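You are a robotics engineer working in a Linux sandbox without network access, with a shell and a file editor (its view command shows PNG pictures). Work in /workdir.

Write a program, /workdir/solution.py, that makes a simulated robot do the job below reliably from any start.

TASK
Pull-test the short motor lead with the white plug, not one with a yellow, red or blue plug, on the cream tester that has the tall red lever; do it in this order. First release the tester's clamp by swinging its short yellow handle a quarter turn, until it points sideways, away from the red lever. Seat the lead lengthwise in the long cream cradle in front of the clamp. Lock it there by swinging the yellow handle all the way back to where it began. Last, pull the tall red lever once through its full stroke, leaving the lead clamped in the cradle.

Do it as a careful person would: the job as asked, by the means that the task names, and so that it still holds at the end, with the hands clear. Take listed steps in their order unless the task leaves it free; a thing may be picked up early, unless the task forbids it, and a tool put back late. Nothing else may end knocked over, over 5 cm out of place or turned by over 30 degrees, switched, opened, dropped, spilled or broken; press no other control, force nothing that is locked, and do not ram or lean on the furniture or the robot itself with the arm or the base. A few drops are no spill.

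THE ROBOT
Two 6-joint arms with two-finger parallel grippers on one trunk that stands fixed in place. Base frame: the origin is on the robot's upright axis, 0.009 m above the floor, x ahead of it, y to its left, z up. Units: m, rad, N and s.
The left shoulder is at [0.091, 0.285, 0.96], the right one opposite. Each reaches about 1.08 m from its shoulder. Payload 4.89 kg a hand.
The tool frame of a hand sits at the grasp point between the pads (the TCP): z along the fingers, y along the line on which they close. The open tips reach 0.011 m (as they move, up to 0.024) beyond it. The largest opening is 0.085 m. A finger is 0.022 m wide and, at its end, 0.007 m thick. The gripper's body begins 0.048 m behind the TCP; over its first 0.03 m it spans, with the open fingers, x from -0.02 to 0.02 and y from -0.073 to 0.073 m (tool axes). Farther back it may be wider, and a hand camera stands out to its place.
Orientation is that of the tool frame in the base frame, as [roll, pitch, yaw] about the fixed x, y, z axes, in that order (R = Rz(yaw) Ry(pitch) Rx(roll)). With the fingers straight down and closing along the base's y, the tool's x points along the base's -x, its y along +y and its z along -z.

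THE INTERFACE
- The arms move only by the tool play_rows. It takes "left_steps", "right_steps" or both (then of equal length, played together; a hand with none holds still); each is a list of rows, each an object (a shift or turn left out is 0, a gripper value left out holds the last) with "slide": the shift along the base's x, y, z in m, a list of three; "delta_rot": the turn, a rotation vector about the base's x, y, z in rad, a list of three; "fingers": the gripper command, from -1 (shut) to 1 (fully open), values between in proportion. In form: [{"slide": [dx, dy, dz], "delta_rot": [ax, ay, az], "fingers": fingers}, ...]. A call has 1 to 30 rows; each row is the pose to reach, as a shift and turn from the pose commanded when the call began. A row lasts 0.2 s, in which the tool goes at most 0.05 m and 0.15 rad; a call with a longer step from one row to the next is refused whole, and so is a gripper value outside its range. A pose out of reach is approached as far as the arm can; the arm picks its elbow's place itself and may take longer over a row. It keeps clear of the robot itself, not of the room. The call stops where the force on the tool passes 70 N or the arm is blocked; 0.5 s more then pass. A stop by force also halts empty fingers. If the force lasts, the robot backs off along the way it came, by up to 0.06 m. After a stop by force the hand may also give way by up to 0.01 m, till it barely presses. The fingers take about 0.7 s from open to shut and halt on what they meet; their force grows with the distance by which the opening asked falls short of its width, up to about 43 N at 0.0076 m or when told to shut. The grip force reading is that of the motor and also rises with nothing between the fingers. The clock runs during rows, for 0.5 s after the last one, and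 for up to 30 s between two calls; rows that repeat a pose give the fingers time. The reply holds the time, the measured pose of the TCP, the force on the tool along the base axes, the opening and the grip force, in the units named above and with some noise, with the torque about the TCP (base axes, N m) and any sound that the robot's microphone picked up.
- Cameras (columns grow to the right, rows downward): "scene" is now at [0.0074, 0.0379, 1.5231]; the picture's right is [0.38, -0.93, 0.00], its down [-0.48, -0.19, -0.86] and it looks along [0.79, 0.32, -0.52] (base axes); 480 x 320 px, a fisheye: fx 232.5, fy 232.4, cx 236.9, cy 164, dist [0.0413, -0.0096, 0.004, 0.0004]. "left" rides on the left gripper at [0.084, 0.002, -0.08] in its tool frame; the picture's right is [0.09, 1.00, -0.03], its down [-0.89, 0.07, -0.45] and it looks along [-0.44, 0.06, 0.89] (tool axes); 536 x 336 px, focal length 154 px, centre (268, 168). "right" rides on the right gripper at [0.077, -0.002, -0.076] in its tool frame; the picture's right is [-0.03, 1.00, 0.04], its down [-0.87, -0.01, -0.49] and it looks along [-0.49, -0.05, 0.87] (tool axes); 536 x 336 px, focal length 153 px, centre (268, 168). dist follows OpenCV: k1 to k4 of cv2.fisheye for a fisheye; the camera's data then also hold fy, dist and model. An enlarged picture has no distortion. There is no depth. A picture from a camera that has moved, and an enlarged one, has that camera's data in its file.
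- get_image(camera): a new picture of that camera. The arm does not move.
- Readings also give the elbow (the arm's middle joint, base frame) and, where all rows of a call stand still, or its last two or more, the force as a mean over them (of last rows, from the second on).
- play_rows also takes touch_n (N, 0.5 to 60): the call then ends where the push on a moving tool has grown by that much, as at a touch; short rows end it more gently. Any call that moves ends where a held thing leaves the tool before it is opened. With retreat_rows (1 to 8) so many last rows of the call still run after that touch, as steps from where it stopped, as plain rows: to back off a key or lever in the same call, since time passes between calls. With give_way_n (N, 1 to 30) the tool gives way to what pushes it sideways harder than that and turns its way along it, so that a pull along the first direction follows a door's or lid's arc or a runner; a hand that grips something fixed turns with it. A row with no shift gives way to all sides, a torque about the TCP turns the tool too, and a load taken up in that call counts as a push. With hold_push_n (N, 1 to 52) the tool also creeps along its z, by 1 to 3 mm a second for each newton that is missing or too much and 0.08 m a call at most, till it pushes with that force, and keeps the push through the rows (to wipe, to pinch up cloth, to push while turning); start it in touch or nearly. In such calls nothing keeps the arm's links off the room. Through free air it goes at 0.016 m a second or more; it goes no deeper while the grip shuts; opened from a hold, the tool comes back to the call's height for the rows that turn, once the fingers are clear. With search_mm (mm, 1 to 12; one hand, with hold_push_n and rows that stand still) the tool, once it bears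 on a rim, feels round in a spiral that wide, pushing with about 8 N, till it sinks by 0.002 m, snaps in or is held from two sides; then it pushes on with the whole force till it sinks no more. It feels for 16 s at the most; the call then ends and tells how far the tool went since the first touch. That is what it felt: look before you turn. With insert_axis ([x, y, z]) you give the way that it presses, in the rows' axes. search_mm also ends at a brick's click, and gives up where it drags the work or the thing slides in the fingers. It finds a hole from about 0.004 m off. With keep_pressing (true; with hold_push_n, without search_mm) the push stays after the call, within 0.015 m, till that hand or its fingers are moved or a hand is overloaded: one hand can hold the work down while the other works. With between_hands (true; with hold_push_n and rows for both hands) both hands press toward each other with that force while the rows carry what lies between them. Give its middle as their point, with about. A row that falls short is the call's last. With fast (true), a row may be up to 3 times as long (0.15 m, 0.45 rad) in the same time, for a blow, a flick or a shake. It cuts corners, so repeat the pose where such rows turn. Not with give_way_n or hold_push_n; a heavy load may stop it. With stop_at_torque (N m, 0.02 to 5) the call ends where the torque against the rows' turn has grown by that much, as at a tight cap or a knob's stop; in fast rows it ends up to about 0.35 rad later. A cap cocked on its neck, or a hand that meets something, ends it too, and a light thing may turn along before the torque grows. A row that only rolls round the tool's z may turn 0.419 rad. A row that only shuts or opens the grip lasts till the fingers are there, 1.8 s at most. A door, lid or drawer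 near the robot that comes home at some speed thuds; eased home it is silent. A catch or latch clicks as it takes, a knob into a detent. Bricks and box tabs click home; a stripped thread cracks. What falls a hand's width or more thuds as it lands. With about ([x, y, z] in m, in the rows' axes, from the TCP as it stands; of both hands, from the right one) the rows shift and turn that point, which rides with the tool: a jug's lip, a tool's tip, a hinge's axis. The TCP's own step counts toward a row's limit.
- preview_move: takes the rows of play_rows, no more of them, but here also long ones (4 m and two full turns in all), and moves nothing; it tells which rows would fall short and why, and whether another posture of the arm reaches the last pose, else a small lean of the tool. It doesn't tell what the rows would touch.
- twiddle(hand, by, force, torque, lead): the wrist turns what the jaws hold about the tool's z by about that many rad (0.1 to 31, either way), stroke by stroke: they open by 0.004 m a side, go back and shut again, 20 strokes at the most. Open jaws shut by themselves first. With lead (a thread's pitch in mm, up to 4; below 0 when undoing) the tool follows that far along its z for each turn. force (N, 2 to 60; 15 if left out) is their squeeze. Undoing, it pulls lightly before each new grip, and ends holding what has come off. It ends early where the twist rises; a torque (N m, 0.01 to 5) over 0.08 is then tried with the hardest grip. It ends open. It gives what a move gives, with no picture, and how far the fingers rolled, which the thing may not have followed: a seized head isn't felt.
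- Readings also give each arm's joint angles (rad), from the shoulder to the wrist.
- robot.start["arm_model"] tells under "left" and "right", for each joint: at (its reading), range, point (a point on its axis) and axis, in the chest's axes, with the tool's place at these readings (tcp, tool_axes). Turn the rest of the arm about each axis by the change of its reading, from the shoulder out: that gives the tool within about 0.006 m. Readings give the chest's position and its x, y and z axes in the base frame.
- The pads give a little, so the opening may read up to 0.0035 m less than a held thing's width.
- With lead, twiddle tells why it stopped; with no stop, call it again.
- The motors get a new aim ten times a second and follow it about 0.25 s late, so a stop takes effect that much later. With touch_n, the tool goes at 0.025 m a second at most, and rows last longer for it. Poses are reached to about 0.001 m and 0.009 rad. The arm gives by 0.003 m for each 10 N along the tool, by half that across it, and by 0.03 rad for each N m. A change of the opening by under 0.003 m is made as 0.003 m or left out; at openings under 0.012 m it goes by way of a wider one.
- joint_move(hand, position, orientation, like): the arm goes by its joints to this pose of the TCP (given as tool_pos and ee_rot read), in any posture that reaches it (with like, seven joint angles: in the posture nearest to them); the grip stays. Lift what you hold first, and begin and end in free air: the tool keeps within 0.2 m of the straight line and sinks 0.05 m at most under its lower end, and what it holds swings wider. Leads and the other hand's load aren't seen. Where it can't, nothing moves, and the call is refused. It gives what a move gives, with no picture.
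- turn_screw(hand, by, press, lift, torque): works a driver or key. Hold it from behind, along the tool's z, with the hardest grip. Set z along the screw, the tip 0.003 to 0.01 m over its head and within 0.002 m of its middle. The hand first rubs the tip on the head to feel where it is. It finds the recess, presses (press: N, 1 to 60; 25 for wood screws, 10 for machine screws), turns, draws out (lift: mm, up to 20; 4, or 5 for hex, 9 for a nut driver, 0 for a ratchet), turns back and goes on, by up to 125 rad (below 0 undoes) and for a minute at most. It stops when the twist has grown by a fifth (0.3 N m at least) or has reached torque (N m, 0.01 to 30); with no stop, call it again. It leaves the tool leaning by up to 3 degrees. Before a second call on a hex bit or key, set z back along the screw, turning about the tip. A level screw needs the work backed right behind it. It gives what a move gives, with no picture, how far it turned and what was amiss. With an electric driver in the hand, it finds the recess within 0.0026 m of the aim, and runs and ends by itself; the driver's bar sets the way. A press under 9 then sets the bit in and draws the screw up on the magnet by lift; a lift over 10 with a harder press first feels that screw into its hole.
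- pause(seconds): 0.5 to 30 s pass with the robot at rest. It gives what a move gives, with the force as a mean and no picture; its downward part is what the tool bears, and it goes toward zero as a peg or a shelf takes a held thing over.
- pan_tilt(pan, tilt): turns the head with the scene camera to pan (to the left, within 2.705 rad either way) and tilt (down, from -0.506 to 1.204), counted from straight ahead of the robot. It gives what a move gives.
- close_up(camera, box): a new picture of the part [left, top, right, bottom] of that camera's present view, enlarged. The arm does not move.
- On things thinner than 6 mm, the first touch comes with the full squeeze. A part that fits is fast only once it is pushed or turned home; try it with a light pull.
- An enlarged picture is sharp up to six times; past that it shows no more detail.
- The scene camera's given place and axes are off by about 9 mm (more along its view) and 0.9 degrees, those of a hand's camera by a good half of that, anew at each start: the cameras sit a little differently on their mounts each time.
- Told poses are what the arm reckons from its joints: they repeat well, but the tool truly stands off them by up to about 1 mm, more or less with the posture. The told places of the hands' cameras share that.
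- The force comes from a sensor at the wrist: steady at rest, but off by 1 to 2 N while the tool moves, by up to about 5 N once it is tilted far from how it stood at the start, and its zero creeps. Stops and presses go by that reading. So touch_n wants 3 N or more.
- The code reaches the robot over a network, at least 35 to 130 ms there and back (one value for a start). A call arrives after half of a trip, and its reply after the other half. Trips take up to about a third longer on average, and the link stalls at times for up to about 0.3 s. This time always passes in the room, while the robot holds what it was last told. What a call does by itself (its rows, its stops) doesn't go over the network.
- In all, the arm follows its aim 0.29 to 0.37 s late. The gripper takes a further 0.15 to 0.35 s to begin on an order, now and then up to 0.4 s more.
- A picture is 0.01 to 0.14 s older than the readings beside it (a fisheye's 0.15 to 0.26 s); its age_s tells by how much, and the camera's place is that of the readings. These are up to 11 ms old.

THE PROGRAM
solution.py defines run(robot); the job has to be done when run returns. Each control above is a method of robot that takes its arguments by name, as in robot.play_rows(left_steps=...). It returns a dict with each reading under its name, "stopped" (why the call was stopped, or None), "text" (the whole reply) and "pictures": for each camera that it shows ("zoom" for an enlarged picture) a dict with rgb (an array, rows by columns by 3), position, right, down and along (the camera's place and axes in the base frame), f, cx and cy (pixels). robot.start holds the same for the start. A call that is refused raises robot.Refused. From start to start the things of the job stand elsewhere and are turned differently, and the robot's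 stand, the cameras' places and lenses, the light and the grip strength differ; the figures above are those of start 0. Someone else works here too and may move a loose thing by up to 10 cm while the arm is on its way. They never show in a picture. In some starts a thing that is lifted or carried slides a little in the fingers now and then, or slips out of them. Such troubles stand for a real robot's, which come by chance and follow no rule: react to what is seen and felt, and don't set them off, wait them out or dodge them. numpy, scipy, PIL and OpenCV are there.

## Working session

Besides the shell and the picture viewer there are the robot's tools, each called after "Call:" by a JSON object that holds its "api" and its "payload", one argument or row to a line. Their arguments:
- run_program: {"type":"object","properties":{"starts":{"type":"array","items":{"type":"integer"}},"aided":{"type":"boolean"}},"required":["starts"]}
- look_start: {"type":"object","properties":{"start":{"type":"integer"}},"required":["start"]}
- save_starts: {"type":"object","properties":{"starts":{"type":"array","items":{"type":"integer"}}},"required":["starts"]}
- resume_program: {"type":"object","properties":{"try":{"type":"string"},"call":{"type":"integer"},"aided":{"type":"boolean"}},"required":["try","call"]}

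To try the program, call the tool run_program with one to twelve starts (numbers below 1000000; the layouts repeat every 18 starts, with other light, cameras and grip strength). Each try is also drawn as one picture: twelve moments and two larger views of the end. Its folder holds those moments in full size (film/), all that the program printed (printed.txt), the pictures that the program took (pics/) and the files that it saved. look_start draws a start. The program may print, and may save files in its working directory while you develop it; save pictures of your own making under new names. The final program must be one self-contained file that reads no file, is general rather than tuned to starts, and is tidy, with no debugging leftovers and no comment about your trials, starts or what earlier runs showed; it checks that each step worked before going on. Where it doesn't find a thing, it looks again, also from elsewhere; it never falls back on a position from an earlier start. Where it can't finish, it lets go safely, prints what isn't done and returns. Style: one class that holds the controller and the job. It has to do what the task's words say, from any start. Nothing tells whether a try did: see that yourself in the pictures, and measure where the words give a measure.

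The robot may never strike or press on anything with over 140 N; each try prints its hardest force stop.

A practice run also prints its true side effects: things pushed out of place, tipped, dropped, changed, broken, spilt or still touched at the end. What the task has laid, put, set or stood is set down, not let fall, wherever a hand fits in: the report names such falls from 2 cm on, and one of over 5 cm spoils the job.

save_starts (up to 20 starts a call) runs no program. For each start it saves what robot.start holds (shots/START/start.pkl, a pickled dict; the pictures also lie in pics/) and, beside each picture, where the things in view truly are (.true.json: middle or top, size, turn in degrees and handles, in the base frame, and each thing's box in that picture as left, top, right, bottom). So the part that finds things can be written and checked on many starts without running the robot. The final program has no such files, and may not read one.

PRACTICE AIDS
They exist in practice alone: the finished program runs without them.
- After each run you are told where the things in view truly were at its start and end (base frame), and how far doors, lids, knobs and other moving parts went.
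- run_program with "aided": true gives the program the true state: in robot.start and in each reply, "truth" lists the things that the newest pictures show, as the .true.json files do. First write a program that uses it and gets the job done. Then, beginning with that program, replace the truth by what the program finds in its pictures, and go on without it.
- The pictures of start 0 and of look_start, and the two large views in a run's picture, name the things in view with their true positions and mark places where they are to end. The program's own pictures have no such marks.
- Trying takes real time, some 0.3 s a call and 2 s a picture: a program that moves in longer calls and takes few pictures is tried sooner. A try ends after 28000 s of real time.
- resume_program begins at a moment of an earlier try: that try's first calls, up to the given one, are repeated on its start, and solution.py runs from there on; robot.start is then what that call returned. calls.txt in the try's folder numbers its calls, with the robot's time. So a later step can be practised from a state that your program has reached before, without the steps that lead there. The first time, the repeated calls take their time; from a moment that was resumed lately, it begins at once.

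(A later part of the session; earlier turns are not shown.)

```bash
cd /workdir && cut -c1-220 runs/019_start20035/calls.txt
```

```text
1 4.5 s play_rows
2 7.0 s play_rows
3 7.1 s close_up
4 10.8 s play_rows
5 10.9 s close_up
6 14.8 s play_rows
7 14.9 s close_up
8 18.7 s play_rows
9 18.9 s close_up
10 22.7 s play_rows
11 25.8 s play_rows
12 25.9 s close_up
13 28.8 s play_rows
14 29.0 s close_up
15 31.4 s play_rows
16 33.2 s play_rows
17 34.6 s play_rows
18 38.0 s play_rows
19 40.4 s play_rows
20 46.4 s play_rows
21 48.6 s play_rows
22 53.4 s play_rows
23 55.2 s play_rows
24 55.3 s close_up
25 58.2 s play_rows
26 60.4 s play_rows
27 64.0 s play_rows
28 68.6 s play_rows
29 68.7 s close_up
30 72.3 s play_rows
31 72.5 s close_up
32 76.4 s play_rows
33 76.5 s close_up
34 80.3 s play_rows
35 80.5 s close_up
36 84.5 s play_rows
37 87.5 s play_rows
38 87.6 s close_up
39 90.1 s play_rows
40 93.1 s play_rows
41 94.5 s play_rows
42 94.7 s close_up
43 97.4 s play_rows
44 104.2 s play_rows
45 108.0 s play_rows
46 108.2 s close_up
47 112.2 s play_rows
48 112.3 s close_up
49 114.3 s play_rows
50 115.7 s play_rows
51 120.8 s play_rows
52 122.2 s play_rows
53 124.4 s play_rows
54 124.5 s close_up
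55 126.2 s play_rows
56 126.4 s close_up
57 128.5 s play_rows
58 130.7 s play_rows
59 132.7 s play_rows
60 132.9 s close_up
61 136.0 s play_rows
62 137.8 s play_rows
63 144.6 s play_rows
64 149.2 s play_rows
65 149.4 s close_up
66 153.6 s play_rows
67 153.7 s close_up
68 155.9 s play_rows
69 157.3 s play_rows
70 162.7 s play_rows
71 164.3 s play_rows
72 166.8 s play_rows
73 167.1 s close_up
74 168.8 s play_rows
75 168.9 s close_up
76 174.0 s play_rows
77 174.1 s close_up
78 176.4 s play_rows
79 176.6 s close_up
80 178.4 s play_rows
81 179.9 s play_rows
82 182.1 s play_rows
83 184.1 s play_rows
84 186.1 s play_rows
85 186.2 s close_up
86 190.4 s play_rows
87 190.5 s close_up
88 194.2 s play_rows
89 194.4 s close_up
90 196.0 s play_rows
91 197.4 s play_rows
92 202.3 s play_rows
93 203.7 s play_rows
94 205.9 s play_rows
95 206.1 s close_up
96 207.7 s play_rows
97 207.9 s close_up
98 209.6 s play_rows
99 209.7 s close_up
100 211.4 s play_rows
101 212.8 s play_rows
102 215.1 s play_rows
103 216.9 s play_rows
104 218.9 s play_rows
105 219.0 s close_up
106 223.2 s play_rows
107 223.4 s close_up
108 227.1 s play_rows
109 227.3 s close_up
110 230.1 s play_rows
111 235.2 s play_rows
112 238.0 s play_rows
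113 240.5 s play_rows
114 243.1 s play_rows
115 243.2 s close_up
116 247.7 s play_rows
117 249.7 s play_rows
118 251.1 s play_rows
119 254.5 s play_rows
120 256.9 s play_rows
121 262.9 s play_rows
122 265.4 s play_rows
123 268.0 s play_rows
124 269.9 s play_rows
125 270.0 s close_up
126 272.2 s play_rows
127 272.3 s close_up
128 274.4 s play_rows
129 274.5 s close_up
130 277.3 s play_rows
131 280.7 s play_rows
132 284.8 s play_rows
133 287.2 s play_rows
134 289.0 s play_rows
135 290.4 s play_rows
136 293.6 s play_rows
137 295.8 s play_rows
138 300.9 s play_rows
139 302.5 s play_rows
140 303.9 s play_rows
141 305.3 s play_rows
142 306.8 s play_rows
143 311.8 s play_rows
144 313.9 s play_rows
145 316.3 s play_rows
146 318.3 s play_rows
147 322.3 s play_rows
148 324.9 s play_rows
149 327.5 s play_rows
150 327.7 s close_up
151 329.9 s play_rows
152 330.0 s close_up
153 332.0 s play_rows
154 332.2 s close_up
155 335.0 s play_rows
```

```bash
cd /workdir && cat solution.py | sed -n 1,430p
```

```text
"""Pull-test the motor lead with the white plug.

Poses are 4 x 4 matrices in the base frame; lengths are in m, angles in rad.
Tester frame: origin in the middle of the cradle's floor, x towards the clamp, z up.
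Lead frame: origin under the lead's middle, x from the plug to the ferrules, z up.
"""
import cv2
import numpy as np
from numpy.linalg import inv as inverse
from scipy.ndimage import map_coordinates
from scipy.optimize import least_squares
from scipy.spatial.transform import Rotation


def shift(x=0.0, y=0.0, z=0.0):
    pose = np.eye(4)
    pose[:3, 3] = x, y, z
    return pose


def turn(x=0.0, y=0.0, z=0.0):
    pose = np.eye(4)
    pose[:3, :3] = Rotation.from_rotvec([x, y, z]).as_matrix()
    return pose


def to_pose(values):
    """Pose(s) from rows of x, y, z, roll, pitch, yaw."""
    values = np.asarray(values, float)
    pose = np.tile(np.eye(4), values.shape[:-1] + (1, 1))
    pose[..., :3, :3] = Rotation.from_euler("xyz", values[..., 3:]).as_matrix()
    pose[..., :3, 3] = values[..., :3]
    return pose


def to_values(pose):
    return np.r_[pose[:3, 3], Rotation.from_matrix(pose[:3, :3]).as_euler("xyz")]


def transform(pose, points):
    """Points (n, 3) of a frame, as seen from outside it; pose may be a stack of poses."""
    return np.asarray(points) @ np.swapaxes(pose[..., :3, :3], -1, -2) + pose[..., None, :3, 3]


def difference(start, goal):
    """Shift and rotation vector, in base axes, that lead from one pose to another."""
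    return goal[:3, 3] - start[:3, 3], Rotation.from_matrix(goal[:3, :3] @ start[:3, :3].T).as_rotvec()


def grid(xs, ys, zs):
    return np.stack(np.meshgrid(xs, ys, zs, indexing="ij"), axis=-1).reshape(-1, 3).astype(float)


def rings(radius, *heights, count=24):
    """Points on circles round the z axis."""
    angles = np.arange(count) * 2 * np.pi / count
    return np.array([[radius * np.cos(a), radius * np.sin(a), z] for z in heights for a in angles])


# The tester, in its own frame.
PLATE_Z = -0.02
POWER_KNOB = (-0.108, -0.0226, 0.0)
ZERO_BUTTON = (-0.108, -0.1175, 0.0)
CLAMP_PIVOT = shift(0.1, 0.0, 0.031)
LEVER_PIVOT = shift(0.06, 0.105, 0.015) @ turn(y=0.098)
LOCKED, RELEASED = 0.0, -np.pi / 2
LEVER_STROKE = np.radians(60)

# Convex parts: their colour and their corners.
TESTER_PARTS = [
    ("yellow", rings(0.0325, PLATE_Z) + POWER_KNOB),
    ("blue", rings(0.01, -0.0187, -0.0077) + ZERO_BUTTON),
    ("yellow", grid([-0.068, 0.068], [-0.02, 0.02], [PLATE_Z, 0.003])),
    ("red", transform(LEVER_PIVOT, rings(0.0093, 0.0905, 0.173))),
]
OUTLINE_POINTS = 40

# Patterns are lists of patches: a colour, points that show it, and points beside them that do not.
HANDLE_PATTERN = [("yellow", grid([0.04, 0.05, 0.06, 0.07], [-0.008, -0.006, 0.006, 0.008], [0]),
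                   grid([0.04, 0.05, 0.06, 0.07], [-0.014, -0.012, 0.012, 0.014], [0]))]
LEVER_PATTERN = [("red", transform(LEVER_PIVOT, rings(0.003, 0.097, 0.13, 0.166, count=3)),
                  transform(LEVER_PIVOT, np.r_[rings(0.022, 0.11, 0.15, count=4), grid([0], [0], [0.06, 0.2])]))]
TESTER_PATTERN = LEVER_PATTERN + [
    ("yellow", rings(0.027, PLATE_Z, count=10) + POWER_KNOB, rings(0.039, PLATE_Z, count=10) + POWER_KNOB),
    ("red", rings(0.007, 0.0, count=4) + POWER_KNOB, rings(0.039, PLATE_Z, count=4) + POWER_KNOB),
    ("blue", rings(0.004, -0.011, count=4) + ZERO_BUTTON, rings(0.02, -0.011, count=6) + ZERO_BUTTON),
]

# The lead, in its own frame.
LEAD_LENGTH = 0.118
PLUG, WIRE, SLEEVE, FERRULES = (-0.048, 0, 0.005), (-0.01, 0, 0.003), (0.028, 0, 0.004), (0.059, 0, 0.002)
LEAD_PATTERN = [
    ("red", grid([-0.027, -0.02, -0.01, 0, 0.008, 0.015, 0.043], [-0.0007, 0.0007], [0.003]),
     grid([-0.027, -0.02, -0.01, 0, 0.008, 0.015, 0.043], [-0.0037, 0.0037], [0.003])),
    ("blue", grid([0.019, 0.022, 0.034, 0.037], [-0.0045, 0, 0.0045], [0.004]),
     np.r_[grid([0.015, 0.041], [-0.004, 0, 0.004], [0.003]), grid([0.02, 0.028, 0.036], [-0.008, 0.008], [0.003])]),
    ("white", np.r_[grid([-0.057, -0.052, -0.047], [-0.007, 0, 0.007], [0.0105]),
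                    grid([-0.038], [-0.005, 0, 0.005], [0.0105])],
     np.r_[grid([-0.0355], [-0.006, -0.002, 0.002, 0.006], [0.0105]),
           grid([-0.056, -0.048, -0.04], [-0.011, 0.011], [0.002, 0.0105])]),
]
HELD_PATTERN = LEAD_PATTERN[:2] + [
    ("shaded white", grid([-0.056, -0.052, -0.048, -0.039], [-0.004, 0, 0.004], [0.0105]),
     grid([-0.035], [-0.001, 0, 0.001], [0.0105])),
]

# The hand, and how it holds things.
HANDS = ("left", "right")
DOWN = turn(y=np.pi)
FINGERTIP = 0.0235
PLUG_GRIP = shift(-0.045, 0.0, FINGERTIP + 0.003) @ DOWN
PLUG_OPENING, ROD_OPENING, FULL_OPENING = 0.026, 0.038, 0.085

# Ways about the tester, in its frame: over everything, along the cradle, and across in front of the lever.
HIGH_Z, LOW_Z, FRONT_X = 0.27, 0.1, -0.1
# The height of a carried lead on its way across: over the cradle, the plate and the bench.
CARRY_Y, CARRY_Z = (0.045, 0.07, 0.19, 0.24), (0.023, 0.0, 0.0, -0.025)
# The parts of the bench that are searched in turn, and a free place where one hand can leave the lead for the other.
SEARCH_SPOTS = [(0.04, 0.33), (0.15, 0.36), (-0.15, 0.33), (-0.1, 0.0), (0.08, 0.0), (-0.3, 0.15),
                (-0.1, -0.3), (0.0, 0.6)]
HANDOVER = shift(-0.04, 0.075, PLATE_Z)


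def ramp(value, low, high):
    return np.clip((value - low) / (high - low), 0.0, 1.0)


def make_view(camera, picture):
    """A picture with its camera's told pose, colour classes (0 to 1) and colour contrasts."""
    red, green, blue = cv2.split(cv2.GaussianBlur(np.asarray(picture["rgb"], np.float32), (0, 0), 0.7))
    most = np.maximum(np.maximum(red, green), blue) + 15
    least = np.minimum(np.minimum(red, green), blue) + 15
    light = most / np.percentile(most, 90)
    pose = shift(*picture["position"])
    pose[:3, :3] = np.column_stack([picture["right"], picture["down"], picture["along"]])
    classes = {
        "red": ramp((red - green) / most, 0.15, 0.5) * ramp((green - blue) / most, 0.3, 0.15),
        "yellow": ramp((np.minimum(red, green) - blue) / most, 0.18, 0.35),
        "blue": ramp((blue - red) / most, 0.12, 0.3) * ramp((blue - green) / most, 0.04, 0.15),
        "white": ramp(least / most, 0.7, 0.84) * ramp(light, 0.5, 0.8),
        "shaded white": ramp(least / most, 0.68, 0.8) * ramp(light, 0.25, 0.4),
    }
    contrasts = {"red": (red - green) / most, "yellow": ((red + green) / 2 - blue) / most,
                 "blue": (blue - red) / most}
    return dict(picture, camera=camera, pose=pose, classes=classes, contrasts=contrasts)


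def project(view, pose, points):
    """Pixels of base points in a view whose camera stands at pose."""
    local = (points - pose[:3, 3]) @ pose[:3, :3]
    flat = local[..., :2] / np.maximum(local[..., 2:], 1e-4)
    if view.get("model") == "fisheye":
        radius = np.linalg.norm(flat, axis=-1, keepdims=True) + 1e-9
        angle = np.arctan(radius)
        flat = flat / radius * angle * np.polyval([*view["dist"][::-1], 1.0], angle ** 2)
    return flat * [view["f"], view.get("fy", view["f"])] + [view["cx"], view["cy"]]


def rays(view, pose, pixels):
    """Base directions in which the pixels of a view look."""
    flat = (np.asarray(pixels, float) - [view["cx"], view["cy"]]) / [view["f"], view.get("fy", view["f"])]
    if view.get("model") == "fisheye":
        flat = cv2.fisheye.undistortPoints(flat[None], np.eye(3), np.asarray(view["dist"], float))[0]
    return np.column_stack([flat, np.ones(len(flat))]) @ pose[:3, :3].T


def sample(image, pixels, outside=0.0):
    return map_coordinates(image, [pixels[..., 1], pixels[..., 0]], order=1, cval=outside)


def find_edges(view, pose, corners, colour, reach):
    """Follow the outline of a convex part and find, within reach of it, where its colour ends.

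    Gives points on the outline, its normals there in the picture, and the pixels of the edges found.
    """
    pixels = project(view, pose, corners)
    hull = cv2.convexHull(pixels.astype(np.float32), returnPoints=False).ravel()
    hull = np.r_[hull, hull[0]]
    sides = np.diff(pixels[hull], axis=0)
    lengths = np.linalg.norm(sides, axis=1) + 1e-9
    marks = np.r_[0.0, np.cumsum(lengths)]
    along = (np.arange(OUTLINE_POINTS) + 0.5) / OUTLINE_POINTS * marks[-1]
    side = np.searchsorted(marks, along) - 1
    share = ((along - marks[side]) / lengths[side])[:, None]
    points = corners[hull[side]] * (1 - share) + corners[hull[side + 1]] * share
    normals = sides[side, ::-1] * [1, -1] / lengths[side, None]
    expected = project(view, pose, points)

    span = max(2.0, reach * view["f"] / np.linalg.norm(corners.mean(axis=0) - pose[:3, 3]))
    steps = np.arange(-span - 1.5, span + 1.6, 0.25)
    profiles = sample(view["contrasts"][colour], expected[:, None] + steps[:, None] * normals[:, None], np.nan)
    drops = np.nan_to_num(profiles[:, :-12] - profiles[:, 12:])
    best = drops.argmax(axis=1)
    found = (drops.max(axis=1) > 0.05) & (best > 0) & (best < drops.shape[1] - 1)
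    edges = expected + steps[best + 6, None] * normals
    return points[found], normals[found], edges[found]


def match(views, poses, pattern):
    """For each pose and patch of a pattern: how much of its colour shows on it, and beside it."""
    shares = np.zeros((2, len(poses), len(pattern)))
    for view in views:
        for patch, (colour, *places) in enumerate(pattern):
            for side, points in enumerate(places):
                pixels = project(view, view["pose"], transform(poses, points))
                shares[side, :, patch] += sample(view["classes"][colour], pixels).mean(axis=1)
    return shares / len(views)


def score(views, poses, pattern):
    on, beside = match(views, poses, pattern)
    return (on - beside).mean(axis=1)


def refine(views, pose, pattern, spread):
    """The pose near the given one that fits a pattern best; spread is in the pose's own axes."""
    random = np.random.default_rng(0)
    spread = np.asarray(spread, float)
    mean, covariance = np.zeros(6), np.eye(6)
    for _ in range(22):
        trials = random.multivariate_normal(mean, covariance, 240)
        scores = score(views, pose @ to_pose(trials * spread), pattern) - 0.002 * (trials ** 2).sum(axis=1)
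        steps = trials[np.argsort(scores)[-24:]] - mean
        covariance = 0.3 * covariance + 0.7 * steps.T @ steps / len(steps)
        mean = mean + steps.mean(axis=0)
    return pose @ to_pose(mean * spread)


def guesses(views, pattern, anchors, heights, count):
    """The best level poses that put an anchor point of a pattern on a blob of its mask in the last view."""
    view, found = views[-1], []
    eye = view["pose"][:3, 3]
    turns = to_pose([[0, 0, 0, 0, 0, yaw] for yaw in np.radians(np.arange(-180, 180, 3))])
    for mask, anchor in anchors:
        _, _, stats, centres = cv2.connectedComponentsWithStats(mask.astype(np.uint8))
        for blob in 1 + np.argsort(-stats[1:, cv2.CC_STAT_AREA])[:30]:
            ray = rays(view, view["pose"], centres[[blob]])[0]
            ranges = (np.asarray(heights) - eye[2]) / min(ray[2], -1e-3)
            places = eye + ranges[(ranges > 0.05) & (ranges < 1.6), None] * ray
            if stats[blob, cv2.CC_STAT_AREA] < 4 or len(places) == 0:
                continue
            poses = np.concatenate([shift(*place) @ turns @ shift(*-np.array(anchor)) for place in places])
            scores = score(views, poses, pattern)
            found.append((scores.max(), poses[scores.argmax()]))
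    return [pose for _, pose in sorted(found, key=lambda item: -item[0])[:count]]


def spot_tester(view):
    """The tester's rough pose in one view and how well it fits there (0 to 1)."""
    classes = view["classes"]
    knobs = (classes["red"] > 0.5) & (cv2.dilate(classes["yellow"], np.ones((15, 15))) > 0.5)
    poses = [refine([view], pose, TESTER_PATTERN, (0.012, 0.012, 0.02, 0, 0, 0.05))
             for pose in guesses([view], TESTER_PATTERN, [(knobs, POWER_KNOB)], np.arange(0.55, 1.1, 0.02), 3)]
    if not poses:
        return None, 0.0
    scores = score([view], np.array(poses), TESTER_PATTERN)
    return poses[scores.argmax()], scores.max()


def is_white_lead(views, pose, pattern=LEAD_PATTERN):
    """Whether every view shows the red wire, the blue sleeve and a white plug at this pose."""
    for view in views:
        (wire, sleeve, plug), (beside_wire, _, _) = match([view], pose[None], pattern)[:, 0]
        if wire - beside_wire < 0.25 or sleeve < 0.3 or plug < 0.6:
            return False
    return True


def spot_lead(views, heights):
    """The pose of the lead with the white plug, lying at about one of these heights, or None."""
    classes = views[-1]["classes"]
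    anchors = [(classes["blue"] > 0.5, SLEEVE), (classes["red"] > 0.5, WIRE)]
    tilt = 0.06 if len(views) > 1 else 0.0
    poses = [refine(views, pose, LEAD_PATTERN, (0.004, 0.002, 0.006, 0, tilt, 0.04))
             for pose in guesses(views, LEAD_PATTERN, anchors, heights, 8)]
    poses = [pose for pose in poses if is_white_lead(views, pose)]
    return poses[score(views, np.array(poses), LEAD_PATTERN).argmax()] if poses else None


class PullTest:
    """Controls the robot and does the job. A step that cannot be done raises RuntimeError."""

    def __init__(self, robot):
        self.robot = robot
        self.state = robot.start
        self.aim = {hand: self.tool(hand) for hand in HANDS}
        self.first_views = {camera: make_view(camera, robot.start["pictures"][camera])
                            for camera in HANDS + ("scene",)}
        self.mount = {hand: inverse(self.tool(hand)) @ self.first_views[hand]["pose"] for hand in HANDS}
        self.correction = {}
        self.tester = None
        self.hand = None
        self.holding_lead = False

    # ---- The job ----

    def run(self):
        steps = [
            ("find the tester", self.find_tester),
            ("release the clamp", lambda: self.swing_handle(RELEASED)),
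            ("seat the lead with the white plug", self.seat_lead),
            ("lock the clamp", self.lock_lead),
            ("pull the lever", self.pull_lever),
            ("check that the lead is still clamped", self.check_clamped),
        ]
        for index, (_, step) in enumerate(steps):
            try:
                step()
            except (RuntimeError, ValueError, self.robot.Refused) as trouble:
                print(f"Stopped: {trouble}. Not done: {'; '.join(name for name, _ in steps[index:])}.")
                break
        else:
            print("Done: the lead with the white plug is pull-tested and stays clamped in the cradle.")
        self.withdraw()

    def withdraw(self):
        """Set down what is carried, let go and lift the hand clear."""
        if self.hand is None:
            return
        try:
            if self.holding_lead:
                self.feel(shift(z=-0.15) @ self.tool())
            if self.state[self.hand + "_width"] < PLUG_OPENING - 0.003:
                self.grip(PLUG_OPENING + 0.004)
            self.rise()
        except (RuntimeError, self.robot.Refused) as trouble:
            print(f"The hand could not be lifted clear: {trouble}.")

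    # ---- The tester ----

    def find_tester(self):
        """Find the tester roughly; if the first pictures do not show it, look around with the head."""
        views = list(self.first_views.values())
        for gaze in (None, (0.0, 0.8), (-0.5, 0.8), (0.5, 0.8), (-1.1, 0.7), (1.1, 0.7)):
            if gaze:
                self.state = self.robot.pan_tilt(pan=gaze[0], tilt=gaze[1])
                self.robot.pause(seconds=0.5)
                views = [make_view("scene", self.robot.get_image(camera="scene")["pictures"]["scene"])]
            pose, fit = max(map(spot_tester, views), key=lambda found: found[1])
            if fit > 0.76:
                self.tester = pose
                return
        raise RuntimeError("no tester with a red lever is in sight")

    def survey(self):
        """Look at the tester from all round, to place it exactly and to calibrate this hand's camera."""
        corners = np.concatenate([points for _, points in TESTER_PARTS])
        stands = [(0.02, 0.0, turn()), (-0.02, 0.02, turn(z=1.4)), (-0.16, 0.0, turn(y=-0.4)),
                  (-0.02, 0.06, turn(z=-1.4))]
        for back in (0.0, 0.04):
            views = []
            for x, y, lean in stands:
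                self.move(self.within_reach(self.at(x - back, y, HIGH_Z) @ inverse(DOWN) @ lean @ DOWN),
                          opening=FULL_OPENING)
                views.append(self.look(transform(self.tester, corners), margin=14))
            rough = refine(views, self.tester, TESTER_PATTERN, (0.015, 0.015, 0.015, 0, 0, 0.04))
            if score(views, rough[None], TESTER_PATTERN)[0] > 0.4:
                self.tester = rough
                if self.calibrate(views, (0.012, 0.009, 0.006, 0.004, 0.0025)):
                    self.travel(self.within_reach(self.at(-0.05, 0.0, LOW_Z)))
                    views.append(self.look(transform(self.tester, corners[corners[:, 2] < 0.01])))
                    if self.calibrate(views, (0.003, 0.002)):
                        return
                    self.rise()
        raise RuntimeError("the pictures of the tester do not agree with each other")

    def calibrate(self, views, reaches):
        """Fit the tester's pose and the camera's offset to the outlines in the views; tell if they fit."""
        def poses(values):
            return self.tester @ shift(*values[:3]) @ turn(z=values[3]), to_pose(values[4:])

        def misses(values, edges):
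            tester, offset = poses(values)
            gaps = [((project(view, view["told"] @ offset, transform(tester, points)) - pixels) * normals).sum(axis=1)
                    for view, points, normals, pixels in edges]
            return np.concatenate(gaps + [values[4:7] / 0.005, values[7:] / 0.01])

        values = np.r_[np.zeros(4), to_values(self.correction.get(self.hand, np.eye(4)))]
        for reach in reaches:
            tester, offset = poses(values)
            edges = []
            for view in views:
                for colour, corners in TESTER_PARTS:
                    points, normals, pixels = find_edges(view, view["told"] @ offset, transform(tester, corners),
                                                         colour, reach)
                    edges.append((view, transform(inverse(tester), points), normals, pixels))
            fit = least_squares(misses, values, args=(edges,), loss="cauchy", f_scale=max(0.5, 250 * reach),
                                x_scale=0.01)
            values = fit.x
        if np.sum(np.abs(fit.fun) < 1.5) < 0.5 * OUTLINE_POINTS * len(edges):
            return False
        self.tester, self.correction[self.hand] = poses(values)
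        return True

    def at(self, x, y, z):
        """The tool pointing down at a place in the tester's frame."""
        return self.tester @ shift(x, y, z) @ DOWN

    def on_tester(self, pose):
        """The position of a pose in the tester's frame."""
        return (inverse(self.tester) @ pose)[:3, 3]

    # ---- The clamp ----

    def handle_grip(self, angle, above=0.0):
        return self.tester @ CLAMP_PIVOT @ turn(z=angle) @ shift(0.053, 0.0, 0.01 + above) @ DOWN

    def handle_angle(self):
        """Look at the yellow handle and measure how far it is swung."""
        pivot = self.tester @ CLAMP_PIVOT
        angles = np.radians(np.arange(-110, 20, 0.25))
        poses = np.array([pivot @ turn(z=angle) for angle in angles])
        for x, z in ((0.09, LOW_Z + 0.05), (0.05, HIGH_Z), (0.1, LOW_Z + 0.02)):
            self.along_cradle(x, z, opening=0.06)
            view = self.look(transform(pivot, grid([-0.02, 0.085], [-0.085, 0.02], [0])))
            scores = score([view], poses, HANDLE_PATTERN)
            if scores.max() > 0.55:
                return angles[scores > 0.85 * scores.max()].mean()
        raise RuntimeError("the yellow handle is not in sight")

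    def swing_handle(self, goal):
        """Take the yellow handle from above and swing it against its stop at the goal angle."""
        self.use(self.hand_for([self.handle_grip(angle, 0.06) for angle in (LOCKED, RELEASED)]))
        onward = 1.0 if goal == LOCKED else -1.0
        angle = self.handle_angle()
        for beyond in np.radians([3.0, 5.0, 7.0]):
            self.move(self.at(0.1, 0.0, LOW_Z), self.handle_grip(angle, 0.06), opening=ROD_OPENING, step=0.02)
            self.settle(self.handle_grip(angle, 0.03))
            if not self.feel(self.handle_grip(angle)) and 0.014 < self.grip(0.0) < 0.026:
                arc = np.linspace(angle, goal + onward * beyond, 25)[1:]
```

```bash
cd /workdir && cat solution.py | sed -n 430,860p
```

```text
                arc = np.linspace(angle, goal + onward * beyond, 25)[1:]
                self.play([self.handle_grip(between) for between in arc], settle=2)
            self.grip(ROD_OPENING)
            self.move(shift(z=0.06) @ self.tool(), self.at(0.1, 0.0, LOW_Z), step=0.02)
            angle = self.handle_angle()
            if onward * (goal - angle) < np.radians(3.5):
                return
        raise RuntimeError("the yellow handle does not go to its stop")

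    def lock_lead(self):
        """Close the clamp; if that shifts the lead, open it and seat the lead anew."""
        for attempt in range(3):
            if attempt:
                self.swing_handle(RELEASED)
                self.seat_lead()
            self.swing_handle(LOCKED)
            if self.lead_in_cradle():
                return
        raise RuntimeError("the lead does not stay seated under the clamp")

    def check_clamped(self):
        if LOCKED - self.handle_angle() > np.radians(5) or not self.lead_in_cradle():
            raise RuntimeError("the lead is not seen clamped in the cradle after the pull")

    # ---- The lead ----

    def seat_lead(self):
        """Fetch the lead, again if it is moved, slips or lands badly, until it is seen seated."""
        lead = None
        for _ in range(10):
            lead = self.find_lead(expected=lead)
            if self.is_seated(lead):
                return
            if self.pick_up(lead):
                direct = self.reaches(self.hand, self.plug_poses(self.tester))
                self.set_down(self.tester if direct else self.tester @ HANDOVER)
                lead = self.tool() @ inverse(PLUG_GRIP)
            self.grip(PLUG_OPENING)
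            self.holding_lead = False
            self.move(shift(z=0.035) @ self.tool(), step=0.01)
        raise RuntimeError("the lead could not be seated")

    def is_seated(self, lead, slack=0.0):
        plug, tip = transform(inverse(self.tester) @ lead, [PLUG, FERRULES]) - [PLUG, FERRULES]
        return (np.all(np.abs(plug) < np.array([0.005, 0.0032, 0.005]) + slack)
                and np.all(np.abs(tip) < np.array([0.005, 0.005, 0.006]) + slack))

    def lead_in_cradle(self):
        views = []
        for x, z in ((0.0, LOW_Z + 0.02), (-0.05, LOW_Z - 0.02), (-0.02, LOW_Z + 0.05), (-0.07, LOW_Z)):
            self.along_cradle(x, z, opening=0.06)
            views.append(self.look_at_lead(self.tester))
            lead = spot_lead(views[-2:], [self.tester[2, 3] + SLEEVE[2]]) if len(views) > 1 else None
            if lead is not None and self.is_seated(lead, slack=0.002):
                return True
        return False

    def look_at_lead(self, lead):
        return self.look(transform(lead, grid([-0.075, 0.075], [-0.04, 0.04], [0.005])))

    def find_lead(self, expected):
        """The exact pose of the white-plugged lead: look where it is expected, then all over the bench."""
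        heights = self.tester[2, 3] + np.arange(-0.08, 0.025, 0.006)
        spots = SEARCH_SPOTS * 2
        if expected is not None:
            spots = [None, self.on_tester(expected)[:2]] + spots
        for spot in spots:
            if spot is None:
                view = self.look_at_lead(expected)
            else:
                x, y = spot
                self.use("left" if y > 0.12 else self.hand)
                self.travel(self.within_reach(self.at(np.clip(x + 0.02, -0.15, 0.08), np.clip(y, -0.1, 0.36), HIGH_Z)),
                            opening=FULL_OPENING)
                view = self.look(transform(self.tester, grid([x - 0.16, x + 0.16], [y - 0.2, y + 0.2], [-0.05])), 0)
            lead = spot_lead([view], heights)
            if lead is not None:
                lead = self.inspect_lead(lead)
            if lead is not None:
                return lead
        raise RuntimeError("no lead with a white plug is in sight")

    def inspect_lead(self, lead):
        """Come down over the lead's plug and measure its pose from two places; None if it is not there."""
        hands = HANDS if self.on_tester(lead)[1] < 0.12 else HANDS[:1]  # the right wrist would meet the lever
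        hands = [hand for hand in hands if self.reaches(hand, self.plug_poses(lead, hand))]
        if not hands:
            raise RuntimeError("the lead lies out of reach")
        self.use(max(hands, key=lambda hand: self.reaches(hand, self.plug_poses(self.tester))))
        views = []
        for ahead, above in ((0.04, 0.09), (0.0, 0.048)):
            stand = self.within_reach(self.plug_poses(lead, self.hand)[0] @ shift(-ahead, 0.0, -above))
            if not views:
                self.come_over(stand, ROD_OPENING)
            if self.play([stand], ROD_OPENING, step=0.005, settle=2, touch_n=6.0):
                self.move(shift(z=0.02) @ self.tool(), step=0.01)
            views.append(self.look_at_lead(lead))
            lead = spot_lead(views, lead[2, 3] + np.arange(-0.016, 0.025, 0.004))
            if lead is None:
                return None
        return lead

    def plug_poses(self, lead, hand=None):
        """The upright tool at a lead's plug and above it, turned no farther than that hand's wrist goes."""
        yaw = np.arctan2(lead[1, 0], lead[0, 0])
        foot = transform(lead, [PLUG])[0] - [0.0, 0.0, PLUG[2]]
        grip = shift(*foot) @ turn(z=yaw) @ shift(-PLUG[0]) @ PLUG_GRIP
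        angles = self.joints_for(hand, grip) if hand else None
        if angles is not None:
            wrist = self.robot.start["arm_model"][hand]
            low, high = wrist["range"][-1]
            excess = angles[-1] - np.clip(angles[-1], low + 0.07, high - 0.07)
            grip = grip @ turn(z=-excess * np.dot(wrist["axis"][-1], wrist["tool_axes"][2]))
        return [grip, shift(z=0.048) @ grip]

    def pick_up(self, lead):
        """Feel for the surface on both sides of the plug and grip the plug just above it; tell if it is held."""
        grip, above = self.plug_poses(lead, self.hand)
        self.settle(above, opening=PLUG_OPENING)
        self.feel(shift(z=-0.008) @ grip)
        floor = self.tool()[2, 3] - grip[2, 3]
        if floor > 0.003:
            self.drag_plug(grip, above)
            return False
        self.move(shift(z=np.clip(0.0, floor + 0.0005, floor + 0.002)) @ grip, step=0.002)
        self.grip(0.0)
        self.holding_lead = self.held_lead() is not None
        return self.holding_lead

    def drag_plug(self, grip, above):
        """A finger has landed on something beside the plug: feel which one, and slide the plug the other way."""
        self.play([shift(z=-0.002) @ self.tool()], settle=3)
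        torque = np.array(self.state[self.hand + "_torque"])
        self.move(above, step=0.01)
        self.grip(0.0)
        away = np.cross(torque - self.state[self.hand + "_torque"], [0.0, 0.0, 1.0])
        if self.feel(grip):
            slide = 0.014 * away / (np.linalg.norm(away) + 1e-9)
            self.play([shift(*slide) @ self.tool()], step=0.002, hold_push_n=5.0)
        self.move(shift(z=0.04) @ self.tool(), step=0.01)

    def held_lead(self):
        """The lead's pose in the tool's frame, or None if the fingers are not seen to hold the white plug."""
        if not 0.008 < self.state[self.hand + "_width"] < 0.024:
            return None
        nominal = self.tool() @ inverse(PLUG_GRIP)
        views = [self.look_at_lead(nominal)]
        slips = grid(np.arange(-0.014, 0.015, 0.002), [-0.0015, 0.0, 0.0015], np.arange(-0.4, 0.6, 0.02))
        poses = np.array([nominal @ shift(PLUG[0] + x, y) @ turn(y=pitch) @ shift(-PLUG[0]) for x, y, pitch in slips])
        lead = refine(views, poses[score(views, poses, HELD_PATTERN).argmax()], HELD_PATTERN,
                      (0.002, 0.001, 0, 0, 0.02, 0.015))
        return inverse(self.tool()) @ lead if is_white_lead(views, lead, HELD_PATTERN) else None

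    def slip(self):
        """How far the plug has slid forward in the fingers and the lead droops, beyond what a picture may err."""
        held = self.held_lead()
        lead = np.eye(4) if held is None else PLUG_GRIP @ held
        seen = np.array([transform(lead, [PLUG])[0, 0] - PLUG[0], to_values(lead)[4]])
        return np.where(np.abs(seen) > [0.003, 0.04], seen, 0.0)

    def legs_to(self, place):
        """The legs of a way round the front of the lever to above a place, low so that a fall does no harm."""
        def height(y):
            return PLUG_GRIP[2, 3] + np.interp(y, CARRY_Y, CARRY_Z)

        x, y, z = self.on_tester(self.tool())
        over = shift(z=CARRY_Z[0]) @ place @ PLUG_GRIP
        slide, rotation = difference(self.tool(), over)
        swing = LEAD_LENGTH * min(np.linalg.norm(rotation), 1.0)
        level = max(z + 0.02, height(y - swing))
        lifted = shift(z=level - z) @ self.tool()
        if np.linalg.norm(slide[:2]) + swing < 0.04:
            return [[lifted], [lifted, over]]
        front = min(x, FRONT_X)
        across = [lifted, shift(*self.tester[:3, 0] * (front - x)) @ lifted, self.at(front, y, level)]
        across += [self.at(FRONT_X, mark, height(mark)) for mark in CARRY_Y[::-1] if self.on_tester(over)[1] < mark < y]
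        return [[lifted], across, [across[-1], over]]

    def set_down(self, place):
        """Carry the lead to a place, watching how it hangs, and lower it until it bears; stop if it is lost."""
        ahead = droop = 0.0
        for leg in self.legs_to(place):
            lift = shift(z=LEAD_LENGTH * np.sin(max(droop, 0.0)))
            if self.move(*(lift @ pose for pose in leg), step=0.02):
                return
            ahead, droop = self.slip()
        for lean in (np.clip(droop, -0.2, 0.35), 0.0):
            goal = place @ shift(PLUG[0] - ahead) @ turn(y=-lean) @ shift(-PLUG[0]) @ PLUG_GRIP
            if self.reaches(self.hand, [goal]):
                break
        if not self.settle(shift(z=0.012 + LEAD_LENGTH * np.sin(max(droop - lean, 0.0))) @ goal):
            self.feel(shift(z=-0.008) @ goal, touch_n=5.0)

    # ---- The lever ----

    def lever_grip(self, hand, angle, aside=0.0):
        """The tool along the lever, one finger before it and one behind, the camera on the hand's own side."""
        side = -np.pi / 2 if hand == "left" else np.pi / 2
        return self.tester @ LEVER_PIVOT @ turn(y=-angle) @ shift(z=0.15) @ turn(z=side) @ DOWN @ shift(aside)

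    def lever_angle(self):
        x, _, z = (inverse(self.tester @ LEVER_PIVOT) @ self.tool())[:3, 3]
        return np.arctan2(-x, z)

    def pull_lever(self):
        """Pull the lever until its stop is felt, then guide it back against its spring and let go."""
        hands = [hand for hand in HANDS if self.reaches(hand, [self.lever_grip(hand, angle, aside) for angle, aside
                                                               in ((0.0, 0.05), (0.0, 0.0), (1.2, 0.0))], 0.35)]
        if not hands:
            raise RuntimeError("the lever is out of reach")
        self.use(hands[0])
        beside = self.lever_grip(self.hand, 0.0, 0.05)
        for _ in range(3):
            self.rise()
            self.travel(beside, opening=ROD_OPENING)
            self.settle(self.lever_grip(self.hand, 0.0, 0.028))
            pulled = False
            if not self.feel(self.lever_grip(self.hand, 0.0)) and 0.013 < self.grip(0.0) < 0.026:
                pulled = self.stroke_lever()
            self.grip(ROD_OPENING)
            self.move(self.tool() @ shift(0.05), step=0.01)
            if pulled:
                self.rise()
                return
        raise RuntimeError("the lever does not go through its stroke")

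    def stroke_lever(self):
        """With the lever in hand: out to its stop and back. Tells whether the stop was reached."""
        def swing(goal, **how):
            arc = np.linspace(self.lever_angle(), goal, 21)[1:]
            return self.play([self.lever_grip(self.hand, angle) for angle in arc], **how)

        def in_hand():
            return self.state[self.hand + "_width"] > 0.013

        pulled = False
        if not swing(LEVER_STROKE - 0.08):
            for goal in LEVER_STROKE + np.arange(-0.04, 0.2, 0.025):
                before = self.lever_angle()
                if self.play([self.lever_grip(self.hand, goal)], step=0.002) or not in_hand():
                    break
                pulled = self.lever_angle() > LEVER_STROKE - 0.03
                if pulled and self.lever_angle() - before < 0.01:
                    break
        if in_hand():
            swing(0.0)
        return pulled

    # ---- Seeing ----

    def look(self, points, margin=6):
        """An enlarged view of these base points from the working hand's camera."""
        wide = self.first_views[self.hand]
        size = np.array(wide["rgb"].shape[1::-1])
        correction = self.correction.get(self.hand, np.eye(4))
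        pixels = project(wide, self.tool() @ self.mount[self.hand] @ correction, points)
        low = np.clip(pixels.min(axis=0) - margin, 0, size - 60)
        high = np.clip(pixels.max(axis=0) + margin, low + 60, size)
        reply = self.robot.close_up(camera=self.hand, box=[int(edge) for edge in (*low, *high)])
        view = make_view(self.hand, reply["pictures"]["zoom"])
        return dict(view, told=view["pose"], pose=view["pose"] @ correction)

    # ---- Reach ----

    def joints_for(self, hand, goal):
        """Joint angles that put a hand's tool at a pose, in the arm's usual posture, or None."""
        model = {key: np.array(value, float) for key, value in self.robot.start["arm_model"][hand].items()}
        chest, tool = shift(*self.robot.start["chest position"]), shift(*model["tcp"])
        chest[:3, :3], tool[:3, :3] = np.transpose(self.robot.start["chest axes"]), model["tool_axes"].T
        angles = model["at"].copy()
        for _ in range(50):
            link, points, axes = chest, [], []
            for point, axis, change in zip(model["point"], model["axis"], angles - model["at"]):
                points.append(transform(link, [point])[0])
                axes.append(link[:3, :3] @ axis)
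                link = link @ shift(*point) @ turn(*axis * change) @ shift(*-point)
            error = np.concatenate(difference(link @ tool, goal))
            if np.linalg.norm(error) < 2e-4:
                angles[-1] = (angles[-1] + np.pi) % (2 * np.pi) - np.pi
                return angles
            rates = np.hstack([np.cross(axes, (link @ tool)[:3, 3] - points), axes])
            change = np.linalg.solve(rates @ rates.T + 1e-5 * np.eye(len(angles)), rates @ error)
            angles += change * min(1.0, 0.3 / np.abs(change).max())
        return None

    def reaches(self, hand, poses, bend=0.15):
        """Whether a hand gets to all these poses within its joints' ranges, with the elbow still bent."""
        low, high = np.transpose(self.robot.start["arm_model"][hand]["range"])
        solutions = (self.joints_for(hand, pose) for pose in poses)
        return all(angles is not None and angles[3] > bend and np.all((low - 1e-3 < angles) & (angles < high + 1e-3))
                   for angles in solutions)

    def within_reach(self, pose):
        """The pose, drawn level towards the working arm's shoulder as far as needed."""
        inward = (np.array(self.robot.start["arm_model"][self.hand]["point"][0]) - pose[:3, 3]) * [1, 1, 0]
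        for distance in np.arange(0.0, 0.4, 0.01):
            nearer = shift(*inward * distance / np.linalg.norm(inward)) @ pose
            if self.reaches(self.hand, [nearer], 0.3):
                return nearer
        raise RuntimeError("a pose is out of reach")

    def hand_for(self, poses):
        for bend in (0.45, 0.15):
            for hand in HANDS:
                if self.reaches(hand, poses, bend):
                    return hand
        raise RuntimeError("the clamp is out of reach")

    def use(self, hand):
        """Make this the working hand: park the other one, and calibrate the camera at first use."""
        if hand != self.hand:
            self.hand = HANDS[1 - HANDS.index(hand)]
            self.rise()
            side = 1.0 if self.hand == "left" else -1.0
            parked = shift(0.4, 0.42 * side, self.tester[2, 3] + HIGH_Z + 0.15) @ DOWN
            self.move(self.within_reach(shift(z=parked[2, 3] - self.tool()[2, 3]) @ self.tool()), parked)
            self.hand = hand
        if hand not in self.correction:
            self.rise()
            self.survey()

    # ---- Moving ----

    def tool(self, hand=None):
        hand = hand or self.hand
        return to_pose([*self.state[hand + "_tool_pos"], *self.state[hand + "_ee_rot"]])

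    def play(self, poses, opening=None, step=0.04, settle=1, **guard):
        """Go straight from pose to pose. Gives the reason why the robot stopped short, or None."""
        way = [self.aim[self.hand]]
        for pose in poses:
            start = way[-1]
            slide, rotation = difference(start, pose)
            count = int(max(np.linalg.norm(slide) / step, np.linalg.norm(rotation) / 0.12)) + 1
            for share in np.arange(1, count + 1) / count:
                way.append(shift(*start[:3, 3] + slide * share) @ turn(*rotation * share)
                           @ shift(*-start[:3, 3]) @ start)
        way = way[1:] + way[-1:] * settle
        fingers = {} if opening is None else {"fingers": 2 * opening / FULL_OPENING - 1}
        for first in range(0, len(way), 30):
            batch = way[first:first + 30]
            rows = [dict(fingers, slide=slide.tolist(), delta_rot=rotation.tolist())
                    for slide, rotation in (difference(self.aim[self.hand], pose) for pose in batch)]
            self.state = self.robot.play_rows(**{self.hand + "_steps": rows}, **guard)
            self.aim[self.hand] = self.tool() if self.state["stopped"] else batch[-1]
            if self.state["stopped"]:
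                return self.state["stopped"]
        return None

    def move(self, *poses, opening=None, step=0.04):
        """Go through free air. Tells whether a carried lead was lost; any other stop is an error."""
        self.aim[self.hand] = self.tool()
        way = [self.tool()]
        for pose in poses:
            way += self.unwinding(way[-1], pose) + [pose]
        stopped = self.play(way[1:], opening, step, settle=2)
        if self.holding_lead and self.state[self.hand + "_width"] < 0.008:
            self.holding_lead = False
            return True
        if np.linalg.norm(difference(self.tool(), poses[-1])[0]) > 0.012:
            raise RuntimeError(f"the {self.hand} hand did not get where it should ({stopped})")
        return False

    def unwinding(self, start, goal):
        """A pose in between, where the short way round would run the wrist past its limit."""
        ends = [self.joints_for(self.hand, pose) for pose in (start, goal)]
        if ends[0] is None or ends[1] is None or abs(ends[1][-1] - ends[0][-1]) < 2.5:
            return []
        wrist = self.robot.start["arm_model"][self.hand]
        twist = (ends[1][-1] - ends[0][-1]) * np.dot(wrist["axis"][-1], wrist["tool_axes"][2])
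        return [start @ turn(z=twist / 3), start @ turn(z=twist * 2 / 3)]

    def settle(self, pose, opening=None):
        """Move to a pose and take out what error is left."""
        return self.move(pose, opening=opening, step=0.01) or self.move(pose)

    def feel(self, pose, touch_n=4.0):
        """Creep towards a pose; tells whether something was met on the way."""
        return bool(self.play([pose], step=0.0025, settle=0, touch_n=touch_n))

    def grip(self, opening):
        """Drive the fingers to an opening; gives the opening reached."""
        self.play([], opening, settle=4)
        return self.state[self.hand + "_width"]

    def raised(self, pose):
        return self.within_reach(shift(z=max(0.0, HIGH_Z - self.on_tester(pose)[2])) @ pose)

    def rise(self):
        """Lift the hand over everything; from beside the lever, first draw back along the cradle."""
        x, y, z = self.on_tester(self.tool())
        if z < HIGH_Z - 0.01:
            if x > -0.03 and y < 0.03:
                self.move(shift(z=max(0.0, LOW_Z - z)) @ self.tool(), self.at(-0.04, 0.0, max(z, LOW_Z)), step=0.02)
            self.move(self.raised(self.tool()), step=0.03)

    def come_over(self, goal, opening=None):
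        """Unless a pose is close by, go above it at the height that clears everything."""
        slide, rotation = difference(self.tool(), goal)
        if np.linalg.norm(slide[:2]) > 0.06 or np.linalg.norm(rotation) > 0.3 or slide[2] < -0.08:
            self.rise()
            self.move(self.raised(goal), opening=opening)

    def travel(self, goal, opening=None):
        self.come_over(goal, opening)
        self.move(goal, opening=opening, step=0.02)

    def along_cradle(self, x, z, opening):
        """Go to a place over the cradle, where the way is free at any height, as far in as the arm reaches."""
        stands = (self.at(nearer, 0.0, z) for nearer in np.arange(x, -0.045, -0.01))
        goal = next((stand for stand in stands if self.reaches(self.hand, [stand], 0.3)), None)
        if goal is None:
            goal = self.within_reach(self.at(min(x, -0.04), 0.0, z))
        here = self.on_tester(self.tool())
        if abs(here[1]) > 0.03 or np.linalg.norm(difference(self.tool(), goal)[1]) > 0.2:
            self.travel(self.within_reach(self.at(-0.05, 0.0, z)), opening)
        self.move(goal, opening=opening, step=0.02)


def run(robot):
    PullTest(robot).run()
```

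View /workdir/runs/019_start20035/film.png

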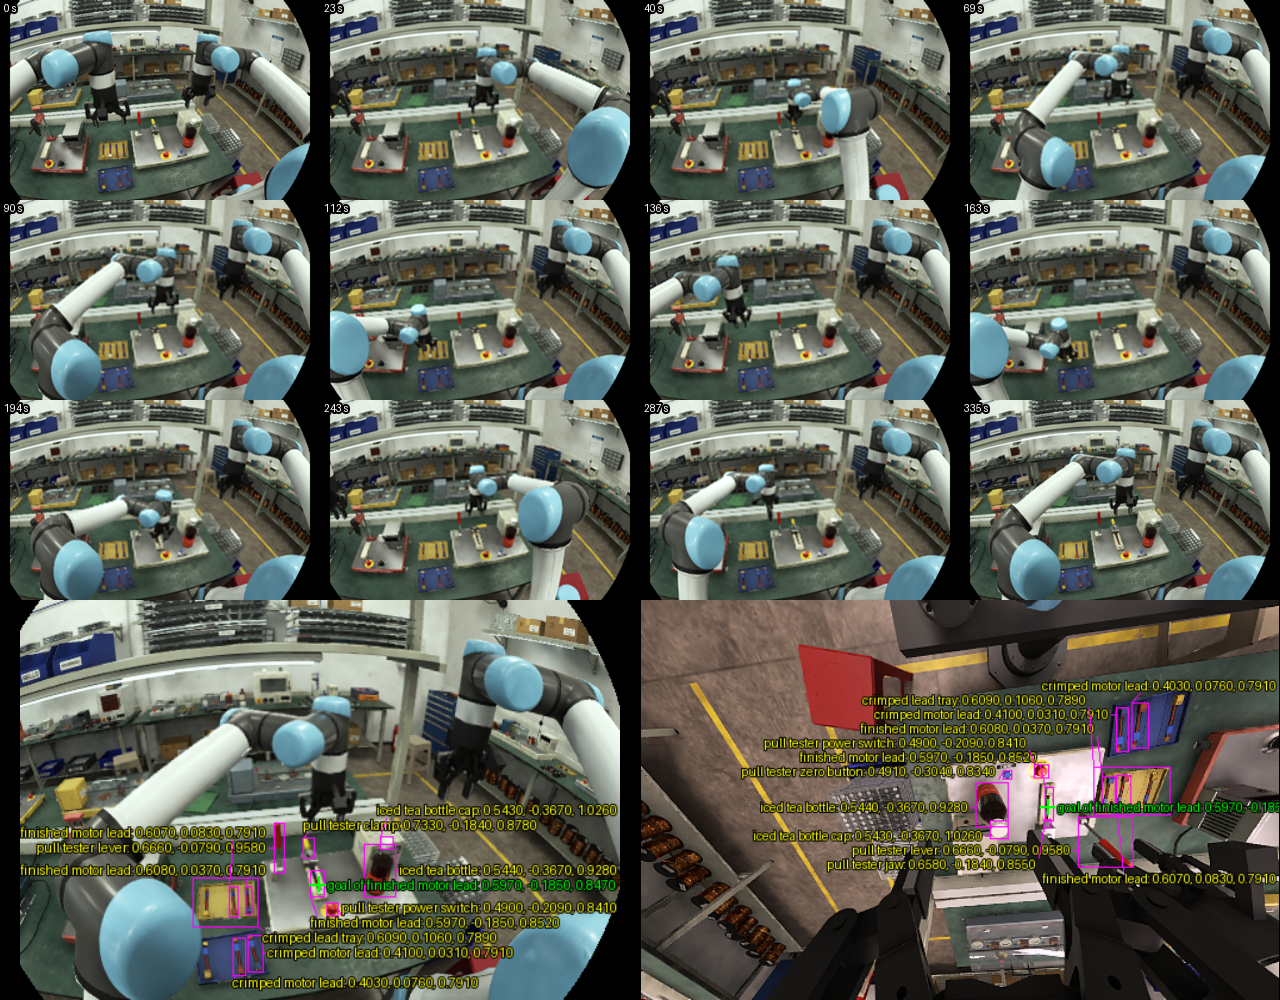

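```bash
cd /workdir && ls runs/019_start20035/pics | grep png | tr '\n' ' '
```

```text
000_left.png 000_right.png 000_scene.png 004_zoom.png 006_zoom.png 009_zoom.png 011_zoom.png 015_zoom.png 018_zoom.png 032_zoom.png 039_zoom.png 041_zoom.png 044_zoom.png 046_zoom.png 050_zoom.png 055_zoom.png 061_zoom.png 064_zoom.png 071_zoom.png 073_zoom.png 078_zoom.png 085_zoom.png 088_zoom.png 095_zoom.png 097_zoom.png 100_zoom.png 102_zoom.png 109_zoom.png 111_zoom.png 114_zoom.png 121_zoom.png 123_zoom.png 125_zoom.png 132_zoom.png 134_zoom.png 136_zoom.png 144_zoom.png 155_zoom.png 158_zoom.png 160_zoom.png 184_zoom.png 186_zoom.png 188_zoom.png 
```

```bash
cd /workdir && cat mont.py; P=runs/019_start20035/pics; python3 mont.py tmp/m.png 4 0.5 $P/{064,071,073,078,085,088,095,097,100,102,109,111,114,121,123,125,132,134,136,160}_zoom.png; python3 -c "
from PIL import Image; print(Image.open('tmp/m.png').size)"
```

```text
import sys, cv2, numpy as np
def mont(files, out, cols=2, scale=1):
    ims=[cv2.imread(f) if isinstance(f,str) else f for f in files]
    h=max(i.shape[0] for i in ims); w=max(i.shape[1] for i in ims)
    rows=(len(ims)+cols-1)//cols
    M=np.zeros((rows*h,cols*w,3),np.uint8)
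    for k,i in enumerate(ims):
        M[(k//cols)*h:(k//cols)*h+i.shape[0],(k%cols)*w:(k%cols)*w+i.shape[1]]=i
    if scale!=1: M=cv2.resize(M,None,fx=scale,fy=scale,interpolation=cv2.INTER_CUBIC if scale>1 else cv2.INTER_AREA)
    cv2.imwrite(out,M)
if __name__=='__main__':
    mont(sys.argv[4:],sys.argv[1],int(sys.argv[2]),float(sys.argv[3]))
(1072, 840)
```

View /workdir/tmp/m.png

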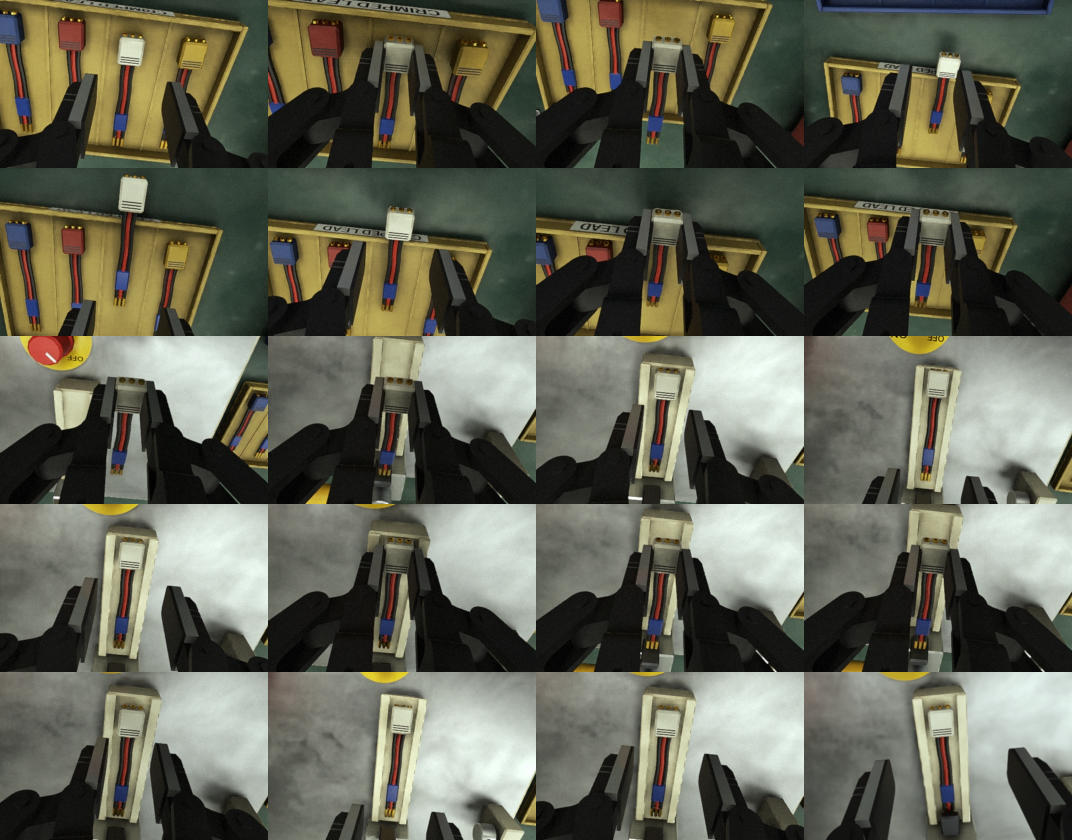

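```bash
cd /workdir && python3 -c "
s=[72006+18*k*37+k for k in range(12)]
print(s,[x%18 for x in s])"; cmp solution.py final_v1.py && echo same
```

```text
[72006, 72673, 73340, 74007, 74674, 75341, 76008, 76675, 77342, 78009, 78676, 79343] [6, 7, 8, 9, 10, 11, 12, 13, 14, 15, 16, 17]
same
```

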